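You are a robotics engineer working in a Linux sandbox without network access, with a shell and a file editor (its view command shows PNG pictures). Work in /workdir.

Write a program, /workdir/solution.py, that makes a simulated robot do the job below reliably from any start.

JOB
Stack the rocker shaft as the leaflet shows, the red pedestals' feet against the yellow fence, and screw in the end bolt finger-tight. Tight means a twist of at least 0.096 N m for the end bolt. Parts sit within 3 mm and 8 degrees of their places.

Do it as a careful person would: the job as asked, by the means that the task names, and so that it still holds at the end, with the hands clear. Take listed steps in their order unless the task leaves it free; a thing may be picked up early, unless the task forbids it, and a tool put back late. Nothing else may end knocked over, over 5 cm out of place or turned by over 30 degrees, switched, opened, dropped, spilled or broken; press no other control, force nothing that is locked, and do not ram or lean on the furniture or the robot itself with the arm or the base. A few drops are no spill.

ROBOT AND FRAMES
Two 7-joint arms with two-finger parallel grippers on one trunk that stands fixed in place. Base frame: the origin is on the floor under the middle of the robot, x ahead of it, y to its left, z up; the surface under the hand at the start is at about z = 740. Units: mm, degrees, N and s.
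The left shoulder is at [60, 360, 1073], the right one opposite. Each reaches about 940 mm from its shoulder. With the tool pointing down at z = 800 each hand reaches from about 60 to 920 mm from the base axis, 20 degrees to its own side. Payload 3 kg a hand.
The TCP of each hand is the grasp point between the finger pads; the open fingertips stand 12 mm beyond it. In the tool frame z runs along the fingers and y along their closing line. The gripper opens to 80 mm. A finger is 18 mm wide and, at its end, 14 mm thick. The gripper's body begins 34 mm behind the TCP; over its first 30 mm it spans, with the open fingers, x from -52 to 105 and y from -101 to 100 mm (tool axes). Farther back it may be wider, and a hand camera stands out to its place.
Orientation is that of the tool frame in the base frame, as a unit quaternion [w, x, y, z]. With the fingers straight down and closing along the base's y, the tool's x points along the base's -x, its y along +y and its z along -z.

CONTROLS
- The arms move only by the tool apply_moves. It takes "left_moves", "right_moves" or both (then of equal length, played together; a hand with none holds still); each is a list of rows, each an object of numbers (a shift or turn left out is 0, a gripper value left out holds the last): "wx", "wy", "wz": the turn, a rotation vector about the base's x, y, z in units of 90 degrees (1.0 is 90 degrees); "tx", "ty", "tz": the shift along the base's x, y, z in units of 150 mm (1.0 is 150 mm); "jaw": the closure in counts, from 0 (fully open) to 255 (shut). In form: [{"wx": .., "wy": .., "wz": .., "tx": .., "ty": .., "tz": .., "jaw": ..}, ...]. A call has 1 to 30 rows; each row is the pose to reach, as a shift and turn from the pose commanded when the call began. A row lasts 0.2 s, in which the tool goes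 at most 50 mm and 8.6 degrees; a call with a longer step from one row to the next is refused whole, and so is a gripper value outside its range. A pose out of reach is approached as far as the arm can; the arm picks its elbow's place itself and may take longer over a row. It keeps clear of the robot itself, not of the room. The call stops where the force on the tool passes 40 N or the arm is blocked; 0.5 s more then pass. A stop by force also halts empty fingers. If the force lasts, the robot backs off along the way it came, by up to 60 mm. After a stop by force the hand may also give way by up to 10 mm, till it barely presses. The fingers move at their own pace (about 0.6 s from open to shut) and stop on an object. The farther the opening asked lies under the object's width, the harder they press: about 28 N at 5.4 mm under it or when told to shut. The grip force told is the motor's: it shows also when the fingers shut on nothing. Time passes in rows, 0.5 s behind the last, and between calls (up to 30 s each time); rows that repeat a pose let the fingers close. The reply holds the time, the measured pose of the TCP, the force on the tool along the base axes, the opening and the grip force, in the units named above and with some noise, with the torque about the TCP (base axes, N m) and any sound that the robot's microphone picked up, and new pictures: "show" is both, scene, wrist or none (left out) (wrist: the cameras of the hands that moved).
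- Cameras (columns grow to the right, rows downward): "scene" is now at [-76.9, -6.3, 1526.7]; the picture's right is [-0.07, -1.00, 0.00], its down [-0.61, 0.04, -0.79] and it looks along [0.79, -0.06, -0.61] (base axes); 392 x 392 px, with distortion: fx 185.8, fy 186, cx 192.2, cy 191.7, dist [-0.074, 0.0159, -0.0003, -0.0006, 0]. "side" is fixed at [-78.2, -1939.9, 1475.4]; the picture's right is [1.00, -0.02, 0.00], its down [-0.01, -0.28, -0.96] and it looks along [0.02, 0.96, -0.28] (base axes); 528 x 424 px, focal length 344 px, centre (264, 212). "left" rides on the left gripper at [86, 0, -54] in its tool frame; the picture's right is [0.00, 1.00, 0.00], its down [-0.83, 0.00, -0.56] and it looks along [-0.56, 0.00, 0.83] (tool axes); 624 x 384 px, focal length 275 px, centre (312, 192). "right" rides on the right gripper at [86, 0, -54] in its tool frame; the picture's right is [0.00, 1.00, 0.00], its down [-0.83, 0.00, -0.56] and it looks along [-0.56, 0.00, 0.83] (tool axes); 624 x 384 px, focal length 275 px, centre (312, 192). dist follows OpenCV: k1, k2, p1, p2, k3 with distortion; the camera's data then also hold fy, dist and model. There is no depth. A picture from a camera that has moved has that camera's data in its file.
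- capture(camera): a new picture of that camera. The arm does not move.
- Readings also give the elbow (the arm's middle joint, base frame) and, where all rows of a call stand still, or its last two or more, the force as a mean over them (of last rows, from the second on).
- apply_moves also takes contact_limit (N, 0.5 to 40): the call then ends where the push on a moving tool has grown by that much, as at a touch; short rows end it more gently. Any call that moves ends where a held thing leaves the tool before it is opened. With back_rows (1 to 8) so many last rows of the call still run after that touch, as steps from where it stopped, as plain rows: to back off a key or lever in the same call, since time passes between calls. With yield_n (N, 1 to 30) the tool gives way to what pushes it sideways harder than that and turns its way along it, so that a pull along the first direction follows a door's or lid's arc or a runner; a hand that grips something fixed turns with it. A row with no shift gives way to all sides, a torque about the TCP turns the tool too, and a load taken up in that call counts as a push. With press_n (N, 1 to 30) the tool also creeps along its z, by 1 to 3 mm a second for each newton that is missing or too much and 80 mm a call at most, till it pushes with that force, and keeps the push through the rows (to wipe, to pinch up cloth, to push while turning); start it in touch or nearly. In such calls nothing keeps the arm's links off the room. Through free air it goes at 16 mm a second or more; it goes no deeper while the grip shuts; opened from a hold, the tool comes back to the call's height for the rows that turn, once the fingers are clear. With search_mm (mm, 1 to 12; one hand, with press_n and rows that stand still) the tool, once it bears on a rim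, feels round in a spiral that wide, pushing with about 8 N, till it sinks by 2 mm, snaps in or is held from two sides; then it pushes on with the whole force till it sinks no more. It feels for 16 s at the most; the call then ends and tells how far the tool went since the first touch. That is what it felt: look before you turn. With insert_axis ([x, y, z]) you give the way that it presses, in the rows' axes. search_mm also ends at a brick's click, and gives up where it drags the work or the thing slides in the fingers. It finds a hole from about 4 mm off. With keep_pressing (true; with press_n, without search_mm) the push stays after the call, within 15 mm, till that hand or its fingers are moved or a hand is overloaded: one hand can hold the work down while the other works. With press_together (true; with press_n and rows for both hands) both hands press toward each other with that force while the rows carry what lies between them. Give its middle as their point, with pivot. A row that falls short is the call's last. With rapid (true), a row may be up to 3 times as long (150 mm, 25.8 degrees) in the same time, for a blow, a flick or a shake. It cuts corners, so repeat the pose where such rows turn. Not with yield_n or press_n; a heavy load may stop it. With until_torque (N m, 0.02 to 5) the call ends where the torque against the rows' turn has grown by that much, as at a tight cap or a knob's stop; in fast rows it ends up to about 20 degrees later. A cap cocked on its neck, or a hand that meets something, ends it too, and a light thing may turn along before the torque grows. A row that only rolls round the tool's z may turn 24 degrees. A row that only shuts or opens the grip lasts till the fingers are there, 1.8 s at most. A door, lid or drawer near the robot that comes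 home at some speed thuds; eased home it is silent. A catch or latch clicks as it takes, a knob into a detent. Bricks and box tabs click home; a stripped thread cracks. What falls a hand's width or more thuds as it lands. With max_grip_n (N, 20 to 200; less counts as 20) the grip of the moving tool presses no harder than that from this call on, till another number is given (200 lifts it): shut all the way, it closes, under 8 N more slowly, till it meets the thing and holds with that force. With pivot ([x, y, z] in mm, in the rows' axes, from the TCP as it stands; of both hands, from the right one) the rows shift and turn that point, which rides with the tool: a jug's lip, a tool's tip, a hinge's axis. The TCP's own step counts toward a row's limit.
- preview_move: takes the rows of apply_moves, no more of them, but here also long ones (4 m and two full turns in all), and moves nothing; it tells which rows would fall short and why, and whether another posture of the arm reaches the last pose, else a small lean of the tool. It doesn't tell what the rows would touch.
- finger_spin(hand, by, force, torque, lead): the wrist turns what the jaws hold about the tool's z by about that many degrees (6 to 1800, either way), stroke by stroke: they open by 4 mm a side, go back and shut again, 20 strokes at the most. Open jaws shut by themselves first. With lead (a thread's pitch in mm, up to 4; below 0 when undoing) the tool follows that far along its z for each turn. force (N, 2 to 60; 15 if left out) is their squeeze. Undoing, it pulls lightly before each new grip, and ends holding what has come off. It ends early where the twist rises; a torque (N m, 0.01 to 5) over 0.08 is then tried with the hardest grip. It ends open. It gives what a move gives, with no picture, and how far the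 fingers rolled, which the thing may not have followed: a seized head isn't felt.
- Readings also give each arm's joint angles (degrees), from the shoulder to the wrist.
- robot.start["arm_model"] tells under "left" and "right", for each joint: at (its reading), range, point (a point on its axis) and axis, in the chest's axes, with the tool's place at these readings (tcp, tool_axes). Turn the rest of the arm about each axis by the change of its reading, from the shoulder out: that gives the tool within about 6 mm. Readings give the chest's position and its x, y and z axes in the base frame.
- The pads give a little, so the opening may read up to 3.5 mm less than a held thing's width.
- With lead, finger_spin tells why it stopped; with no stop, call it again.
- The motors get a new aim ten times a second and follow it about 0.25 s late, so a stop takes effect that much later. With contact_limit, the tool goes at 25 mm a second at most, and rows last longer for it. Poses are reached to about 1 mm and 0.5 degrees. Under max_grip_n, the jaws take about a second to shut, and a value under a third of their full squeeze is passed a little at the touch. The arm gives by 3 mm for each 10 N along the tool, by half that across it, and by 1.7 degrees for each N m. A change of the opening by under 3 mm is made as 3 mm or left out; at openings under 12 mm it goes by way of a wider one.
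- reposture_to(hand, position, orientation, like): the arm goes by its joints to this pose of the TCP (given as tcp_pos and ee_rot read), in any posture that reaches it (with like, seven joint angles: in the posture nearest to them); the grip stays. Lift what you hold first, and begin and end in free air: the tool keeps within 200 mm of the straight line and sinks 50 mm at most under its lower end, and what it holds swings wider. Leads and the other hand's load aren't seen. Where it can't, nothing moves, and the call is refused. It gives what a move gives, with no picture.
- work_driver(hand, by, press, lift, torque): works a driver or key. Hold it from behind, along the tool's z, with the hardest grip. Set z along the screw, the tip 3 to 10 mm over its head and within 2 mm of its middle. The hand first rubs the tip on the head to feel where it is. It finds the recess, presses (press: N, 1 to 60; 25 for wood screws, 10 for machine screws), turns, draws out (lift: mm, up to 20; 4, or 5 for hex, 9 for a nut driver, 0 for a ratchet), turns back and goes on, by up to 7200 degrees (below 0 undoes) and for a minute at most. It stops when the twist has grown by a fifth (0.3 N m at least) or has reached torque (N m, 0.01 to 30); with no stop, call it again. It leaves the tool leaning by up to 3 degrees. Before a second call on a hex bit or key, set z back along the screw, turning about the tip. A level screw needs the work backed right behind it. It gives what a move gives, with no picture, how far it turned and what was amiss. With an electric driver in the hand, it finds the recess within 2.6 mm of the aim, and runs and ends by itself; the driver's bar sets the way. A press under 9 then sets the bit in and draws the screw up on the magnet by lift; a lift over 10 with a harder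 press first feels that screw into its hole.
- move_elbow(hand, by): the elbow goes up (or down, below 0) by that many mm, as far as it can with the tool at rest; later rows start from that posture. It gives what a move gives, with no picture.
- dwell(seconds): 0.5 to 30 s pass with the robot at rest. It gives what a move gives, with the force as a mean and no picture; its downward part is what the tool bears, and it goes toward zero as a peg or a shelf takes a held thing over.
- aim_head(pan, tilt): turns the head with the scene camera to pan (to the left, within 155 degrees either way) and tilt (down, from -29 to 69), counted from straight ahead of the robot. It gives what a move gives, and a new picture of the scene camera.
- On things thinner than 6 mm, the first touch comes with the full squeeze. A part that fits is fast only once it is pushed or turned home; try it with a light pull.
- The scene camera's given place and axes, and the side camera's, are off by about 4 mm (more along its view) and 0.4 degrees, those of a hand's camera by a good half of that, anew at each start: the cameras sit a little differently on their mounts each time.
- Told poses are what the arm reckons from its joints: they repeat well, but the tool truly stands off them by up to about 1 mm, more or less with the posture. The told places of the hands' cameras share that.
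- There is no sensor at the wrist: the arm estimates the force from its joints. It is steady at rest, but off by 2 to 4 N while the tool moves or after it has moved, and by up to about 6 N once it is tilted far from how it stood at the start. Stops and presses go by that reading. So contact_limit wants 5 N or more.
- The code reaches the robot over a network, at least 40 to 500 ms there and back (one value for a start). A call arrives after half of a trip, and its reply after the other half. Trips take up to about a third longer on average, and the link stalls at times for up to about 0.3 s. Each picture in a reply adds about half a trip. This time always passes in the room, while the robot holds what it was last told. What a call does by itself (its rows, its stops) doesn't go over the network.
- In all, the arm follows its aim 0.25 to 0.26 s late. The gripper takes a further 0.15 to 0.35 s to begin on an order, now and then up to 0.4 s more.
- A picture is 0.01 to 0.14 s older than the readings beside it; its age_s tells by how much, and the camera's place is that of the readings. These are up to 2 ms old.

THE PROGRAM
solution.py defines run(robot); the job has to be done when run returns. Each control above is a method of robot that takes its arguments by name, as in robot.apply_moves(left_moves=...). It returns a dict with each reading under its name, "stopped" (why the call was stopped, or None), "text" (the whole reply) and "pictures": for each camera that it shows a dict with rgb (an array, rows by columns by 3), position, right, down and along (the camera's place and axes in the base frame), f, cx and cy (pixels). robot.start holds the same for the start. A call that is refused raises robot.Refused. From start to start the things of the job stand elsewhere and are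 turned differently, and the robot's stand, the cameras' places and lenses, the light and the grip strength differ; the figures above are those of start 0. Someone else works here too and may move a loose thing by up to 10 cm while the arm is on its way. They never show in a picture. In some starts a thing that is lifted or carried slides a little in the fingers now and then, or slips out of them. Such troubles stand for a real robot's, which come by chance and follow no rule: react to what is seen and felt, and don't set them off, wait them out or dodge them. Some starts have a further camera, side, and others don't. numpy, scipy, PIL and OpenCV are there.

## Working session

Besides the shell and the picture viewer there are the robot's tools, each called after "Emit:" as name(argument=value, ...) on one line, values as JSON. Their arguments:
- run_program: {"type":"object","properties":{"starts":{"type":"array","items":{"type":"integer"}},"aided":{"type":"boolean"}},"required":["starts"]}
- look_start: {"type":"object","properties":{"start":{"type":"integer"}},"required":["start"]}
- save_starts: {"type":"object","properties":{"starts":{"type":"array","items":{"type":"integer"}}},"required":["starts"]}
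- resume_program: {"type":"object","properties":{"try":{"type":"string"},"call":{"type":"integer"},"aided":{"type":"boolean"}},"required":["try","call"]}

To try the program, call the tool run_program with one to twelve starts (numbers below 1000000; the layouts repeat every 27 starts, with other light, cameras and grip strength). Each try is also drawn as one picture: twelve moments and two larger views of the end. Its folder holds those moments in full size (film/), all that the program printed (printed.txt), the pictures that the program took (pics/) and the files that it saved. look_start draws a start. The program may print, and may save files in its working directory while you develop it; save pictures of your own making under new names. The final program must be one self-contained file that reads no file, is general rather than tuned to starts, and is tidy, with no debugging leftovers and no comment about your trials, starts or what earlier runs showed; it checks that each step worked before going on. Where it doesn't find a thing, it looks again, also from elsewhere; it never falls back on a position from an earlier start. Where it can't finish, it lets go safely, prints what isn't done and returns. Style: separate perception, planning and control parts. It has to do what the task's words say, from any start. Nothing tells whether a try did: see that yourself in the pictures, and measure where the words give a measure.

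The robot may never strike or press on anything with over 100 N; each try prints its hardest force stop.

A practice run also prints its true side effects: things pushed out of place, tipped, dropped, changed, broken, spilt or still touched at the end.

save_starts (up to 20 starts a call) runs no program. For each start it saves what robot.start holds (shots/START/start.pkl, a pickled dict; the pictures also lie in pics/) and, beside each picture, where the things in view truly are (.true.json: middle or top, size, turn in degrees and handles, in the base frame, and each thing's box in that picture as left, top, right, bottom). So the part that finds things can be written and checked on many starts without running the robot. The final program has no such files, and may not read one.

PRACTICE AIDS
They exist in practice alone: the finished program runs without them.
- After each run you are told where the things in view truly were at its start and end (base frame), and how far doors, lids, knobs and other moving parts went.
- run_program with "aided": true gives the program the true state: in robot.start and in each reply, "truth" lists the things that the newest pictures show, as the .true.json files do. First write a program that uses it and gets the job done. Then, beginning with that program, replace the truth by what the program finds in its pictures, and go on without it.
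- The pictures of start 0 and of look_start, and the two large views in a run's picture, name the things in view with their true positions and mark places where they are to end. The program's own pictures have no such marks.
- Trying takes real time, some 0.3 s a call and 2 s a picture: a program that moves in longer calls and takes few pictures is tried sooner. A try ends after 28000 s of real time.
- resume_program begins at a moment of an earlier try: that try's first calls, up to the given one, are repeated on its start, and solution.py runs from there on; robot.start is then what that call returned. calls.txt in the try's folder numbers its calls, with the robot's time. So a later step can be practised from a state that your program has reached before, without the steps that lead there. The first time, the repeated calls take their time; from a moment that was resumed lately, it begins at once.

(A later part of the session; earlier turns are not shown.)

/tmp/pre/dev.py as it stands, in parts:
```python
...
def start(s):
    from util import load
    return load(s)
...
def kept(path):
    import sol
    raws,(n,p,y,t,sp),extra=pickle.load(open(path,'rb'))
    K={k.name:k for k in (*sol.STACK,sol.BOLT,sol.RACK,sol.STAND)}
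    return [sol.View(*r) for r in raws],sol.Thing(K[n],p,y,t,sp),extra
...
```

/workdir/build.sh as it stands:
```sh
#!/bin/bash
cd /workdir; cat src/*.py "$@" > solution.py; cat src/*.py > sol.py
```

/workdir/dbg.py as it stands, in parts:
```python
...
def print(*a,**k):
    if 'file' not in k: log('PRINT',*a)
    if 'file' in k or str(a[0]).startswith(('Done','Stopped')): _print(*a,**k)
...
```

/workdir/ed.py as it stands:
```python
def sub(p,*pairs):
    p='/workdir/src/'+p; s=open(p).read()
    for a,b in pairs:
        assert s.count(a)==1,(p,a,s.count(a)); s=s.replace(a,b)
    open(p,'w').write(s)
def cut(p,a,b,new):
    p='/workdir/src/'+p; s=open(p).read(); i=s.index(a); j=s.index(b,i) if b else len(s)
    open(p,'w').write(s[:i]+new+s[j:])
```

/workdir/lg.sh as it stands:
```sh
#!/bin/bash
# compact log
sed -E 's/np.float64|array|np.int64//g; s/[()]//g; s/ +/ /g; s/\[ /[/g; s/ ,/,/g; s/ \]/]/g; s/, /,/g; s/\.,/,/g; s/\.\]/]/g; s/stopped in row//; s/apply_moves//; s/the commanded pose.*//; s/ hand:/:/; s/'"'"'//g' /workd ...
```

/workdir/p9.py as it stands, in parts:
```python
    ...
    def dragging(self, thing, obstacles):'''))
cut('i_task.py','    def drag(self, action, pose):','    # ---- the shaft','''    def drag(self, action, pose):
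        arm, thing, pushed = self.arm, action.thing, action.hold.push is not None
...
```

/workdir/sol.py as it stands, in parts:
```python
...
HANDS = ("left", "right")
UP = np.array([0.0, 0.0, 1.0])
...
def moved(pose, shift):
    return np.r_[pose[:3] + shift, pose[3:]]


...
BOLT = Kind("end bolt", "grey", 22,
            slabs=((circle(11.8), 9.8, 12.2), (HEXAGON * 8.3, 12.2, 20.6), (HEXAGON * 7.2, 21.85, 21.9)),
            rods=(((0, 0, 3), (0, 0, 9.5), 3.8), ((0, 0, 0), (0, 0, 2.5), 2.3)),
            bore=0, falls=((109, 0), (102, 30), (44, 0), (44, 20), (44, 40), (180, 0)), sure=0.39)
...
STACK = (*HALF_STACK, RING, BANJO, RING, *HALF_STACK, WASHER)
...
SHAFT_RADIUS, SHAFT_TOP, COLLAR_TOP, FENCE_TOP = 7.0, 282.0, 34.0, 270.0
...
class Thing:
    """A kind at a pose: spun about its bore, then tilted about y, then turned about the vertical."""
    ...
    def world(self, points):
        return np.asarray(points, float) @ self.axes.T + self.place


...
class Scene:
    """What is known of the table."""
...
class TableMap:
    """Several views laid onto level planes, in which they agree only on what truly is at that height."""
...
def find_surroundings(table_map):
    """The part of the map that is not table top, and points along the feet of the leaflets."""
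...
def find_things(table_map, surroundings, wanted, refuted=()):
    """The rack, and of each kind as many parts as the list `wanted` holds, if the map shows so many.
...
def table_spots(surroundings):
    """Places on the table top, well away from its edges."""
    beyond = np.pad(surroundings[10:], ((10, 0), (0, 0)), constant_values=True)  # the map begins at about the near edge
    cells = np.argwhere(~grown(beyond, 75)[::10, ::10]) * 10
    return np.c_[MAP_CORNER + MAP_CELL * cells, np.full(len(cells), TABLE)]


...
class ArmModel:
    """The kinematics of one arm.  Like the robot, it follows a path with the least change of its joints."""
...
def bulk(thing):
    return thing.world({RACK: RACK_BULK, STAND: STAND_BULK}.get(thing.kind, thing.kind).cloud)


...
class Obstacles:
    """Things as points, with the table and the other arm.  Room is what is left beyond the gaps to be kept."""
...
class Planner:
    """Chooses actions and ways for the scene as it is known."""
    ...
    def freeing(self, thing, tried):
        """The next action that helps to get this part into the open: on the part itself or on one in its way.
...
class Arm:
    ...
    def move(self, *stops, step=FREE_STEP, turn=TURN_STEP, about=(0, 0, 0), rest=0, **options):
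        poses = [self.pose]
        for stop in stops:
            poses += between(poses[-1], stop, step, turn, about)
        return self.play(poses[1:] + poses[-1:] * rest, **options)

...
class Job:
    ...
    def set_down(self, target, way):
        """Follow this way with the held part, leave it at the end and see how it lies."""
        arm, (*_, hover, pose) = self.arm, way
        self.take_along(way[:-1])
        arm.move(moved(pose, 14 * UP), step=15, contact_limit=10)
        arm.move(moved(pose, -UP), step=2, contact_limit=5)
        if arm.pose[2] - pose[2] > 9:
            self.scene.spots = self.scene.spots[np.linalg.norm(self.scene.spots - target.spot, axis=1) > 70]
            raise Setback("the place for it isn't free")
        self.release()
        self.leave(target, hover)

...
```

```bash
cd /workdir; grep -n "ACTION" dbg.py | head; grep -h ACTION runs/042_start*/log.txt | awk '{print $NF}' | tr -d s | sort -n | tail -8; cat t70.py; sed -n 295,348p src/g_plan.py; cat src/f_reach.py
```

```text
61:    log('ACTION',len(self.scene.stack),kind.name,a and (a.purpose,a.hand,a.thing.kind.name,a.pose,'room %.0f'%a.room,'open %.0f'%a.hold.opening,a.target and (a.target.place,a.target.tilt)),'%.0fs'%(time.process_time()-t0)); return a
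56
57
64
68
76
77
83
158
# can the planner pick parts off the plate?
from t20 import *
def one(a):
    kind,n,xy,yaw,fall=a; kind={k.name:k for k in (*STACK,BOLT)}[kind]
    t0=time.time(); P=setup(1); sc=P.scene; z=774
    for k in STACK[:n]: sc.stack.append(Thing(k,np.r_[sc.stand.place[:2],z],sc.stand.yaw)); z+=k.height
    sc.things=[t for t in sc.things if t.kind is RACK]
    t=resting(kind,sc.stand.world([*xy,10]),yaw,*fall); sc.things.append(t)
    if P.obstacles(t).tree.query(bulk(t)[bulk(t)[:,2]>756.5])[0].min(initial=9)<1.5: return None
    a=P.stacking(t,P.obstacles(t)) or next(P.carrying(t,P.obstacles(t)),None)
    return f'{kind.name} n={n} {xy} {yaw} {fall} -> '+(f'{a.purpose} {a.hand} p{a.pose[4]:.0f}' if a else 'NONE')+f' t={time.time()-t0:.0f}'
if __name__=='__main__':
  rng=np.random.default_rng(1); A=[]
  for k in (BANJO,RING,SPRING,WASHER,PEDESTAL,BLACK_ROCKER,BOLT):
    for i in range(8):
        s=rng.uniform(-52,30); d=rng.uniform(43,55); xy=[(-d,rng.uniform(-40,40)),(s,d),(s,-d)][rng.integers(3)]
        F=[(0,0),*k.falls]; n=[j for j,q in enumerate((*STACK,BOLT)) if q is k]
        A.append((k.name,int(rng.choice(n)),tuple(int(v) for v in xy),int(rng.integers(360)),F[rng.integers(len(F))*(i%2)]))
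  with Pool(2) as p:
    for l in p.imap(one,A):
        if l: print(l,flush=True)
            above = obstacles.trace(model, self.joints[hand], way[::-1], hold.opening, load, least)
            if above:
                down = obstacles.trace(model, above[0], stops, hold.opening, least=least)
                return down and Action(purpose, hand, thing, hold, way[::-1], above[1], entry, pose, down[0])
        return None

    def room_on(self, hand, joints, stops, opening, without=None):
        """The least room on a way through these poses; far below zero if the arm can't follow it."""
        traced = self.obstacles(without).trace(self.models[hand], joints, stops, opening, least=-AMPLE)
        return traced[1] if traced else -AMPLE

    def gripping(self, purpose, thing, grips, obstacles):
        """The actions that take a thing with one of these grips, roughly the safest first."""
        holds = []
        for hand, (rank, (grip, turn, pitch)), margin in product(self.hands_for(thing), enumerate(grips), (14, 7)):
            hold = grip.turned(thing, turn, pitch, opening=min(80, grip.width + margin))
            hold = clear_of_floor(hand, hold, thing)
            pose = hold.pose(thing, MIDDLE_YAW[hand])
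            reach = self.models[hand].stretched(pose)[0]
            if reach > 0 and hold.at[2] < 11.6 and obstacles.hand_room(hand, pose, hold.opening) > -0.01:
                room = obstacles.hand_room(hand, moved(pose, 6 * UP), hold.opening)
                awkward = abs(pose[3] - 1.7 * MIDDLE_YAW[hand]) / 40 + max(0, 60 - reach) / 10
                holds.append((abs(pitch) / 4 - min(room, 6) - margin / 2 + awkward + rank / 100, hand, hold))
        for _, hand, hold in sorted(holds, key=lambda entry: entry[0])[:30]:
            action = self.visit(purpose, hand, thing, hold, obstacles)
            if action:
                yield action

    # ---- stacking ----

    def threading(self, hand, kind, hold):
        """How a part in this hold goes from the hand's post to its seat; None if it can't."""
        scene, model, end = self.scene, self.models[hand], self.scene.shaft_ends[hand]
        obstacles, post = self.obstacles(), self.post(hand)
        bottom = end[2] - 2.5 if kind is BOLT else scene.seat + end[2] - TABLE - SHAFT_TOP
        # The last two are taken from the side, where no rocker arm lies under the fingers.
        facing = post[3] + 90 * SIDE[hand] * (kind in (WASHER, BOLT))
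        yaw = facing - hold.turn if kind.round or kind is BOLT else scene.stand.yaw
        target = Thing(kind, np.r_[end[:2], bottom], yaw)
        seated = hold.pose(target, facing)

        def pose(rise, pitch=hold.pitch):
            return hand_pose(target.world(hold.point) + rise * UP, (seated[3], pitch, 0), hold.at)

        def clear(pose, away):
            states = product((pose, moved(pose, away / 3)), (hold.width, hold.opening))
            return all(obstacles.hand_room(hand, *state) >= 0 for state in states)

        top = end[2] - bottom
        swung, backward = -84 if kind is PEDESTAL else -75, rot_z(seated[3]) @ [60, 0, 15]
        for pitch, away, most in ((hold.pitch, 40 * UP, 11), (swung, backward, 50)):
            for fall in np.arange(0.5, min(most, max(top - 2, 1)), 1.2):
                release = pose(fall, pitch)
                if not clear(release, away):


# ======================================================================================================
# Planning: what an arm reaches and what it would touch
# ======================================================================================================

SIDE = {"left": 1, "right": -1}
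# Boxes in the right tool's frame that hold the gripper's body, its rounded ends, its plug, its camera with
# the bracket, and the handle on the wrist.  The left hand is its mirror image.
BODY_BOXES = np.array([((-22, 22), (-85, 85), (-108, -34)), ((-9, 9), (-89, 89), (-95, -47)),
                       ((-52, -22), (-17, 17), (-78, -38)), ((77, 106), (-14, 14), (-76, -44)),
                       ((22, 85), (-8, 8), (-108, -66)), ((-38, 38), (-90, 0), (-146, -106))], float)
BODY_ROUNDING = np.array([0, 13, 0, 0, 0, 0])  # by which each box grows all round
FINGER_GAP, BODY_GAP, ARM_GAP = 1.2, 4.0, 6.0  # what each should keep from anything
# Spheres that hold the arm: back and inward from the wrist, or back from the TCP; each with its radius.
FOREARM_SPHERES = np.array([(0, 0, 55), (0, 45, 56), (0, 78, 52), (70, 85, 42), (140, 70, 44), (210, 15, 62),
                            (280, 0, 60), (384, 0, 110)])
FLANGE_SPHERES = np.array([(125, 47), (165, 46), (205, 46), (245, 48)])
WRIST_HEIGHT, WRIST_OFFSET, ARM_LENGTH = 212.0, 88.0, 716.0
OTHER_ARM = 340.0  # from the middle plane to an arm that is parked
AMPLE = 30.0       # more room than this isn't counted


class ArmModel:
    """The kinematics of one arm.  Like the robot, it follows a path with the least change of its joints."""

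    def __init__(self, start, hand):
        model, chest = start["arm_model"][hand], np.array(start["chest axes"], float).T
        origin = np.array(start["chest position"], float)
        self.hand, self.zero, self.limits = hand, np.array(model["at"]), np.array(model["range"]) + [4, -4]
        self.limits[3, 0] = 34  # the elbow stays bent
        self.points, self.tcp = (np.array(model[name]) @ chest.T + origin for name in ("point", "tcp"))
        self.shoulder = self.points[1]
        self.lines = np.array([unit(chest @ axis) for axis in model["axis"]])
        self.axes = Rotation.from_matrix(chest @ np.array(model["tool_axes"]).T).as_matrix()
        self.inward = -SIDE[hand] * np.sign(self.lines[5, 1])
        self.forward = np.sign(self.lines[4] @ (self.points[5] - self.points[3]))

    def frames(self, joints):
        turns = Rotation.from_rotvec(self.lines * (joints - self.zero)[:, None], degrees=True).as_matrix()
        turn, shift, points, lines = np.eye(3), np.zeros(3), [], []
        for point, line, own in zip(self.points, self.lines, turns):
            points.append(turn @ point + shift)
            lines.append(turn @ line)
            turn = turn @ own
            shift = points[-1] - turn @ point
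        return turn @ self.tcp + shift, turn @ self.axes, np.array(points), np.array(lines)

    def follow(self, joints, pose):
        """The joints with which it arrives at a nearby pose, and spheres that hold the arm there; None if it can't."""
        goal, free = tool_axes(*pose[3:]), np.ones(7)
        for _ in range(14):
            tcp, axes, points, lines = self.frames(joints)
            turn = goal @ axes.T
            miss = np.r_[(pose[:3] - tcp) / 300, (turn - turn.T)[[2, 0, 1], [1, 2, 0]] / 2]
            if np.abs(miss).max() < 0.004:
                return joints, self.spheres(pose, points[5], -self.forward * lines[4], self.inward * lines[5])
            slopes = np.vstack([np.cross(lines, tcp - points).T / 300, lines.T]) * free
            change = slopes.T @ np.linalg.solve(slopes @ slopes.T + 0.0005 * np.eye(6), miss)
            joints = np.clip(joints + np.degrees(change) / max(1, np.abs(change).max() / 0.4), *self.limits.T)
            free[3:5] = [joints[k] not in self.limits[k] for k in (3, 4)]  # the others make up for one at its stop
        return None

    def along(self, joints, stops, about=(0, 0, 0)):
        """The poses of a way through these stops, each with what `follow` tells of it.  It ends where the arm fails."""
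        for start, end in zip(stops, stops[1:]):
            for pose in between(start, end, 25, 15, about):
                reached = self.follow(joints, pose)
                yield pose, reached
                if reached is None:
                    return
                joints = reached[0]

    def stretched(self, pose):
        """How much reach it has to spare at a far pose, and spheres that roughly hold the arm there."""
        along = tool_axes(*pose[3:])[:, 2]
        top = pose[:3] - WRIST_HEIGHT * along
        across = unit(np.cross(along, self.shoulder - top))
        wrist = top + WRIST_OFFSET * np.cross(across, along)
        spheres = self.spheres(pose, wrist, unit(self.shoulder - wrist), -SIDE[self.hand] * across)
        return ARM_LENGTH - np.linalg.norm(self.shoulder - wrist), spheres

    @staticmethod
    def spheres(pose, wrist, back, inward):
        forearm = wrist + FOREARM_SPHERES[:, :2] @ [back, inward]
        flange = tool_point(pose, np.outer(FLANGE_SPHERES[:, 0], -UP))
        return np.vstack([forearm, flange]), np.r_[FOREARM_SPHERES[:, 2], FLANGE_SPHERES[:, 1]]


def mirrored(boxes):
    return np.stack([boxes[:, 0], -boxes[:, 1, ::-1], boxes[:, 2]], 1)


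def hand_boxes(hand, opening):
    """Boxes that hold the fingers (the first six) and the rest of the hand, and the gap that each should keep."""
    finger = np.array(FINGER_BOXES, float) + [[0], [opening / 2], [0]]
    boxes = np.vstack([finger, mirrored(finger), BODY_BOXES if hand == "right" else mirrored(BODY_BOXES)])
    return boxes, np.r_[[FINGER_GAP] * 6, BODY_GAP + BODY_ROUNDING]


def hand_depths(hand, pose, opening):
    """How far each box of the hand, with its gap, reaches below the TCP."""
    boxes, gaps = hand_boxes(hand, opening)
    return (boxes * -tool_axes(*pose[3:])[2][:, None]).max(2).sum(1) + gaps


def bulk(thing):
    return thing.world({RACK: RACK_BULK, STAND: STAND_BULK}.get(thing.kind, thing.kind).cloud)


def leaflet_faces(feet, heights):
    return np.c_[feet, np.full(len(feet), TABLE)][:, None] + np.outer(heights, [LEAFLET_LEAN, 0, 1])


def leaflet_bulk(feet):
    """Points on the faces of the leaflets, and some way behind them."""
    faces = leaflet_faces(feet[::2], np.arange(0, LEAFLET_HEIGHT + 1, 11))
    behind = [faces[::2, ::2].reshape(-1, 3) + [depth, 0, 0] for depth in (20, 40, 60)]
    return np.vstack([faces.reshape(-1, 3), *behind])


def fine_bulk(stand, feet):
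    """Points on the fence and the leaflets behind it, so close that no corner of the hand fits between them."""
    faces = leaflet_faces(feet[np.abs(feet[:, 1] - stand.place[1]) < 250], np.arange(0, LEAFLET_HEIGHT, 3))
    fence = [along_outline(FENCE, z, 3)[0] for z in np.arange(PLATE_RIM, FENCE_TOP, 3)]
    return np.vstack([faces.reshape(-1, 3), stand.world(np.vstack(fence))])


class Obstacles:
    """Things as points, with the table and the other arm.  Room is what is left beyond the gaps to be kept."""

    def __init__(self, clouds, table=TABLE, other_arm=OTHER_ARM):
        self.points, self.table, self.other_arm = np.vstack(clouds), table, other_arm
        self.tree = cKDTree(self.points)

    def hand_room(self, hand, pose, opening):
        axes = tool_axes(*pose[3:])
        boxes, gaps = hand_boxes(hand, opening)
        near = axes.T @ (self.points[self.tree.query_ball_point(pose[:3] - 70 * axes[:, 2], 145)] - pose[:3]).T
        low, high = boxes.T[..., None]
        beyond = np.maximum(low - near[:, None], near[:, None] - high)  # by axis, box and point
        distances = np.sqrt(np.square(np.maximum(beyond, 0)).sum(0)) + np.minimum(beyond.max(0), 0)
        room = (distances.min(1, initial=np.inf) - gaps).min(initial=AMPLE)
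        return min(room, pose[2] - hand_depths(hand, pose, opening).max() - self.table)

    def arm_room(self, hand, centres, radii):
        distances = np.min([self.tree.query(centres)[0], centres[:, 2] - self.table,
                            SIDE[hand] * centres[:, 1] + self.other_arm], 0)
        room = (distances - radii).min() - ARM_GAP
        return min(room, 2.5 * room)  # the arm can't be squeezed past anything, as the hand can

    def distance(self, points):
        return self.tree.query(points)[0].min()

    def let_slide(self, points, shift):
        """Whether a thing with these points can slide so far."""
        nearest = min(self.distance(points + share * shift) for share in np.linspace(0.05, 1, 20))
        return nearest > min(3, self.distance(points) - 1)

    def trace(self, model, joints, stops, opening, load=None, least=-0.01, about=(0, 0, 0)):
        """The joints at the end of a way through these poses and the least room on it; None if that is under `least`.

        `load` holds points of a carried thing in the tool frame."""
        room = AMPLE
        for pose, reached in model.along(joints, stops, about):
            if reached is None:
                return None
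            joints, spheres = reached
            room = min(room, self.arm_room(model.hand, *spheres), self.hand_room(model.hand, pose, opening))
            if load is not None:
                room = min(room, self.distance(tool_point(pose, load)) - BODY_GAP)
            if room < least:
                return None
        return joints, room
```

```bash
cd /workdir; cat t62.py; echo ----; cat t20.py | head -40; echo ----; cat dev.py | head -40; grep -n "survey" dbg.py
```

```text
# re-run the finder on kept surveys
from dev import *
from sol import *
import sys,time,glob
from multiprocessing import Pool
np.set_printoptions(suppress=True,precision=1,linewidth=200)
def one(f):
    V,st,n=kept(f); t0=time.time()
    M=TableMap(V,st,sum(k.height for k in STACK[:n])); sur,lf=find_surroundings(M); W=[*STACK[n:],BOLT]
    T=find_things(M,sur,W)
    return f'{f[5:-11]} n={n} {len(T)-1}/{len(W)} t={time.time()-t0:.0f} '+' '.join(f'[{t.kind.name} {t.place.round()} {t.yaw:.0f} {t.tilt} {t.spin:.0f}]' for t in T if t.tilt or t.kind is BOLT)
cv2.setNumThreads(1)
F=sorted(sum((glob.glob(f'runs/{a}_survey.pkl') for a in sys.argv[1:]),[]))
with Pool(2) as p:
    for l in p.imap(one,F): print(l,flush=True)
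----
# offline dry run of the planner
from dev import *
from sol import *
import sol, time, sys
from multiprocessing import Pool
BOLTS={4:([457,-131],-70,109),15:([515,-263],21,109),6:([549,-460],0,180),9:([552,-334],0,180)}
def setup(s):
    sc=scene(s); st=start(s); m={h:ArmModel(st,h) for h in HANDS}; P=Planner(m,sc); ob=P.obstacles()
    for t in sc.things:
        if t.kind is BOLT and s in BOLTS: p,y,tl=BOLTS[s]; b=resting(BOLT,np.r_[p,740.],y,tl); t.place,t.yaw,t.tilt,t.spin=b.place,b.yaw,b.tilt,0
    return P
def one(s):
    t0=time.time(); P=setup(s); sc=P.scene; o=[]; n=0
    for kind in (*STACK,BOLT):
        while True:
            a=P.next_action(kind); n+=1
            if a is None or n>45: return f'{s} FAIL {kind.name} {[(t.place-sc.stand.place).round() for t in sc.things if t.kind is kind]} '+' '.join(o)+f' t={time.time()-t0:.0f}'
            sc.things.remove(a.thing); k=a.thing.kind.name.split()[-1][:2]
            if a.purpose=='stack':
                th=P.threading(a.hand,kind,a.hold); sc.stack.append(th.target)
                fall=tool_point(th.release,a.hold.at)[2]-th.target.world(a.hold.point)[2]
                if V: o.append(f'{k}{a.hand[0]}{a.hold.pitch:.0f}{"s" if th.swing else ""}/{fall:.0f}')
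                break
            if a.target.upright: a.target=resting(a.target.kind,a.target.spot*[1,1,0]+[0,0,740],a.target.yaw)
            sc.things.append(a.target)
            o.append(f'[{a.purpose[0]}{k}{a.hand[0]}'+(f' {(a.thing.place-sc.stand.place)[:2].round()} r{a.room:.0f}' if a.purpose=='drag' else f'{a.pose[4]:.0f}'+(f'>{a.target.tilt}' if a.thing.tilt else ''))+']')
    return f'{s} ok '+''.join(o)+f' t={time.time()-t0:.0f}'
V=0
if __name__=='__main__':
  with Pool(2) as p:
    for l in p.imap(one,list(map(int,sys.argv[1:])) or range(27)): print(l,flush=True)
----
import pickle, glob, numpy as np, cv2, os
from util import save, tile
np.set_printoptions(suppress=True,linewidth=170,precision=2)
def D(s):
    return pickle.load(open(sorted(glob.glob(f'/workdir/runs/0{"[12]"}?_start{s}/D.pkl'))[-1],'rb'))
def things(d):
    seen={}
    for r in d.values():
        for t in r.get('truth',[]): seen[(t['name'],tuple(t['centre']))]=t
    return list(seen.values())
def mounts(s):
    import sol
    f=f'/workdir/v/mount{s}.pkl'
    if not os.path.exists(f):
        d=D(s); pickle.dump({h:sol.calibrate_mount([sol.View(d[f'{h}_s{k}'],h,np.zeros(6)) for k in range(3)]) for h in sol.HANDS},open(f,'wb'))
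    return pickle.load(open(f,'rb'))
def views(s):
    import sol
    d=D(s); m=mounts(s)
    return {k:sol.View(r,k.split('_')[0],m[k.split('_')[0]]) for k,r in d.items()}
def overlay(view,things,k=3,box=None,R=None):
    import sol
    im=cv2.resize((255*(view.rgb/255)**.75).astype(np.uint8),None,fx=k,fy=k,interpolation=cv2.INTER_CUBIC)
    for t,col in zip(things,[(255,0,0),(0,255,255),(255,255,0)]*20):
        px=view.project(t.world(sol.visible_edges(t,view.eye)[0]))
        for p in px: cv2.circle(im,tuple(np.round((p+.5)*k-.5).astype(int).tolist()),1,col,-1)
    if R:
        c=np.round(view.project(things[0].world([0,0,things[0].kind.height/2]))*k).astype(int); R=np.array(R)*k
        im=np.pad(im,((R[1],R[1]),(R[0],R[0]),(0,0)))[max(c[1],0):c[1]+2*R[1],max(c[0],0):c[0]+2*R[0]]
    return im
def U(a): return np.array([np.cos(np.radians(a)),np.sin(np.radians(a))])
def true_thing(t):
    import sol
    n=t['name']; c=np.array(t['centre'],float); y=t['yaw']
    K={'exhaust rocker':sol.BLACK_ROCKER,'intake rocker':sol.SILVER_ROCKER,'rocker pedestal':sol.PEDESTAL,'oil feed banjo':sol.BANJO,'spacer spring':sol.SPRING,'copper ring':sol.RING,'thrust washer':sol.WASHER}.get(n,sol.BOLT if 'bolt' in n else None)
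    if K is None: return None
    if n.endswith('rocker'): c[:2]+=-5*U(y)+2.2*U(y+90)
    if 'pedestal' in n: c[:2]-=8.5*U(y+90)
    if 'banjo' in n: c[:2]+=7.5*U(y+90)
    c[2]=t['foot_top_z'][0]
65:    ok=_mt(self,views); s=self.scene; k=keep_('survey',views,s.stand,len(s.stack))
```

```bash
cd /workdir; ./build.sh; cat > t72.py <<'E'
from dev import *
from sol import *
import sol,sys,time,cProfile,pstats,signal
cv2.setNumThreads(1)
f=sys.argv[1]
V,st,n=kept(f); t0=time.time()
M=TableMap(V,st,0); sur,lf=find_surroundings(M)
sc=Scene(st,{h:st.world([0,0,SHAFT_TOP]) for h in HANDS},[]); sc.leaflets=lf; sc.spots=table_spots(sur); sc.things=find_things(M,sur,[*STACK,BOLT]); print('find',time.time()-t0)
s0=start(int(f.split('start')[1].split('/')[0])); P=Planner({h:ArmModel(s0,h) for h in HANDS},sc)
z=774; fake=[]
for k in STACK[:12]: fake.append(bulk(Thing(k,np.r_[st.place[:2],z],st.yaw))); z+=k.height
_ob=Planner.obstacles
Planner.obstacles=lambda self,*a,**k: Obstacles([_ob(self,*a,**k).points,*fake])
t=[t for t in sc.parts if t.on_plate][0]
def h(*a): raise KeyboardInterrupt
signal.signal(signal.SIGALRM,h); signal.alarm(70)
_f=Planner.freeing
def fr(self,thing,tried): print('freeing',thing.kind.name,thing.middle-st.place,round(time.time()-t0),flush=True); return _f(self,thing,tried)
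Planner.freeing=fr
pr=cProfile.Profile(); pr.enable()
try: print(P.freeing(t,[]).purpose)
except KeyboardInterrupt: pass
pr.disable(); pstats.Stats(pr).sort_stats('cumtime').print_stats(22)
E
export OMP_NUM_THREADS=1; (python t72.py runs/043_start3/006_survey.pkl > v/p3.txt 2>&1 & python t72.py runs/043_start5/006_survey.pkl > v/p5.txt 2>&1; wait); cut -c1-150 v/p3.txt v/p5.txt | grep -v '^$'
```

```text
find 21.17078185081482
freeing blue spring [-1.43 49.   20.  ] 21
freeing black rocker [-49.2  126.84   7.  ] 74
         18187604 function calls (18187242 primitive calls) in 69.791 seconds
   Ordered by: cumulative time
   List reduced from 323 to 22 due to restriction <22>
   ncalls  tottime  percall  cumtime  percall filename:lineno(function)
      3/2    0.000    0.000   71.579   35.789 {built-in method builtins.next}
      2/1    0.000    0.000   70.005   70.005 /workdir/sol.py:1680(freeing)
        5    0.001    0.000   49.957    9.991 /workdir/sol.py:1643(dragging)
        2    0.021    0.010   47.926   23.963 /workdir/sol.py:1598(pressing)
    13156    0.165    0.000   46.969    0.004 /workdir/sol.py:1614(cost)
    13172    0.076    0.000   41.556    0.003 /workdir/sol.py:1607(room)
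    20998    0.165    0.000   40.128    0.002 /workdir/sol.py:1602(room_at)
      124    0.003    0.000   34.513    0.278 /workdir/sol.py:1618(improved)
    28325   23.442    0.001   33.935    0.001 /workdir/sol.py:1104(hand_room)
       12    0.001    0.000   29.562    2.463 /workdir/sol.py:1540(handy)
        3    0.000    0.000   19.708    6.569 /workdir/sol.py:1575(carrying)
        1    0.000    0.000   16.739   16.739 /workdir/sol.py:1698(<genexpr>)
        1    0.000    0.000   16.733   16.733 /workdir/sol.py:1546(setting_down)
      376    0.036    0.000   16.572    0.044 /workdir/sol.py:1128(trace)
       56    0.022    0.000   16.091    0.287 /workdir/sol.py:1448(gripping)
       12    0.001    0.000   15.854    1.321 /workdir/sol.py:1515(stacking)
       85    0.004    0.000   14.988    0.176 /workdir/sol.py:1427(visit)
     5667    8.363    0.001    8.661    0.002 /workdir/sol.py:1120(distance)
    26830    6.024    0.000    7.487    0.000 /workdir/sol.py:1114(arm_room)
find 12.930569648742676
freeing black washer [ 0.85 50.   12.  ] 13
drag
         15273734 function calls (15273703 primitive calls) in 56.632 seconds
   Ordered by: cumulative time
   List reduced from 306 to 22 due to restriction <22>
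   ncalls  tottime  percall  cumtime  percall filename:lineno(function)
        1    0.000    0.000   56.891   56.891 /workdir/t72.py:18(fr)
        1    0.000    0.000   56.891   56.891 /workdir/sol.py:1680(freeing)
        2    0.000    0.000   55.301   27.650 /workdir/sol.py:1643(dragging)
        2    0.049    0.025   54.771   27.386 /workdir/sol.py:1598(pressing)
    23628    0.280    0.000   54.289    0.002 /workdir/sol.py:1614(cost)
    23644    0.065    0.000   49.190    0.002 /workdir/sol.py:1607(room)
    23644    0.194    0.000   46.971    0.002 /workdir/sol.py:1602(room_at)
    21629   24.148    0.001   33.799    0.002 /workdir/sol.py:1104(hand_room)
      124    0.003    0.000   19.574    0.158 /workdir/sol.py:1618(improved)
    24992    0.574    0.000    7.585    0.000 /workdir/sol.py:1042(stretched)
    23994    4.955    0.000    6.396    0.000 /workdir/sol.py:1114(arm_room)
    23644    0.370    0.000    4.754    0.000 /workdir/sol.py:1300(pressing_hold)
   319694    4.359    0.000    4.359    0.000 {method 'reduce' of 'numpy.ufunc' objects}
    44602    0.687    0.000    3.894    0.000 /workdir/sol.py:1062(hand_boxes)
   146552    0.874    0.000    3.770    0.000 /workdir/sol.py:51(tool_axes)
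    22973    0.316    0.000    3.692    0.000 /workdir/sol.py:1069(hand_depths)
    26338    0.098    0.000    2.414    0.000 /workdir/sol.py:1165(pose)
    23662    0.168    0.000    2.404    0.000 /workdir/sol.py:98(grid)
```

```bash
cd /workdir; ./lg.sh 042_start295 | grep -n -B6 -A6 "passed its limit" | cut -c1-220; python -c "import ast;ast.parse(open('solution.py').read())"; cmp solution.py sol.py; wc solution.py
```

```text
61-[256 629] shaft#50 black rocker s0.49 [0.7,0,-1.1],1.3 true None
62-[261 638] ACTION 8 brass banjo stack,left,brass banjo,[406.1,-209.3,753.5,-89.5,0,0],room 30,open 40,None 0s
63-[268 653] table#51 brass banjo 1 s0.76 [405.3,-210.7,740],90,0.0 moved [-0.8 -1.4 -0] err None
64-[269 656] table#52 brass banjo 2 s0.74 [405.1,-210.7,740],91,0.0 moved [-0.2 0. -0] err None
65-[274 668] hand#53 s0.31 brass banjo [2,-0.1,1.9],-0.2,-4.0 w 25.8 true tilt None
66-[274 668] PRINT Trouble: it has slid in the fingers.
67:[280 681] stop  None [508.1 165.2 752.6] [2.2 -0.2 0.5] 39.9  1 left: the force on the tool passed its limit at 40 N the readings are from 
68-[282 684] table#54 brass banjo 1 s0.71 [507.9,164.5,740],0,0.0 moved [-2.1 -0.5 -0] err None
69-[287 694] ACTION 8 brass banjo stack,right,brass banjo,[507.9,164.5,753.5,179.9,0,0],room 30,open 40,None 0s
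70-[294 709] table#55 brass banjo 1 s0.77 [507.6,165.1,740],-1,0.0 moved [-0.3 0.6 -0] err None
71-[295 712] table#56 brass banjo 2 s0.75 [507.8,165.1,740],0,0.0 moved [0.3 0. -0] err None
72-[300 723] hand#57 s0.31 brass banjo [0.2,-0,0.2],-0.5,0.2 w 25.8 true tilt None
73-[310 742] shaft#58 brass banjo s0.50 [-0.4,0.2,0.7],9.2 true None
  2343  14159 118909 solution.py
```

```bash
cd /workdir; python - <<'E'
from ed import *
sub('i_task.py',("arm.move(moved(pose, -UP), step=2, contact_limit=5)","arm.move(pose, step=2, contact_limit=5)"))
E
./build.sh; grep -n "step=2, contact_limit=5" solution.py; cmp solution.py sol.py; cp -r src src_bak044
```

```text
2126:        arm.move(pose, step=2, contact_limit=5)
```

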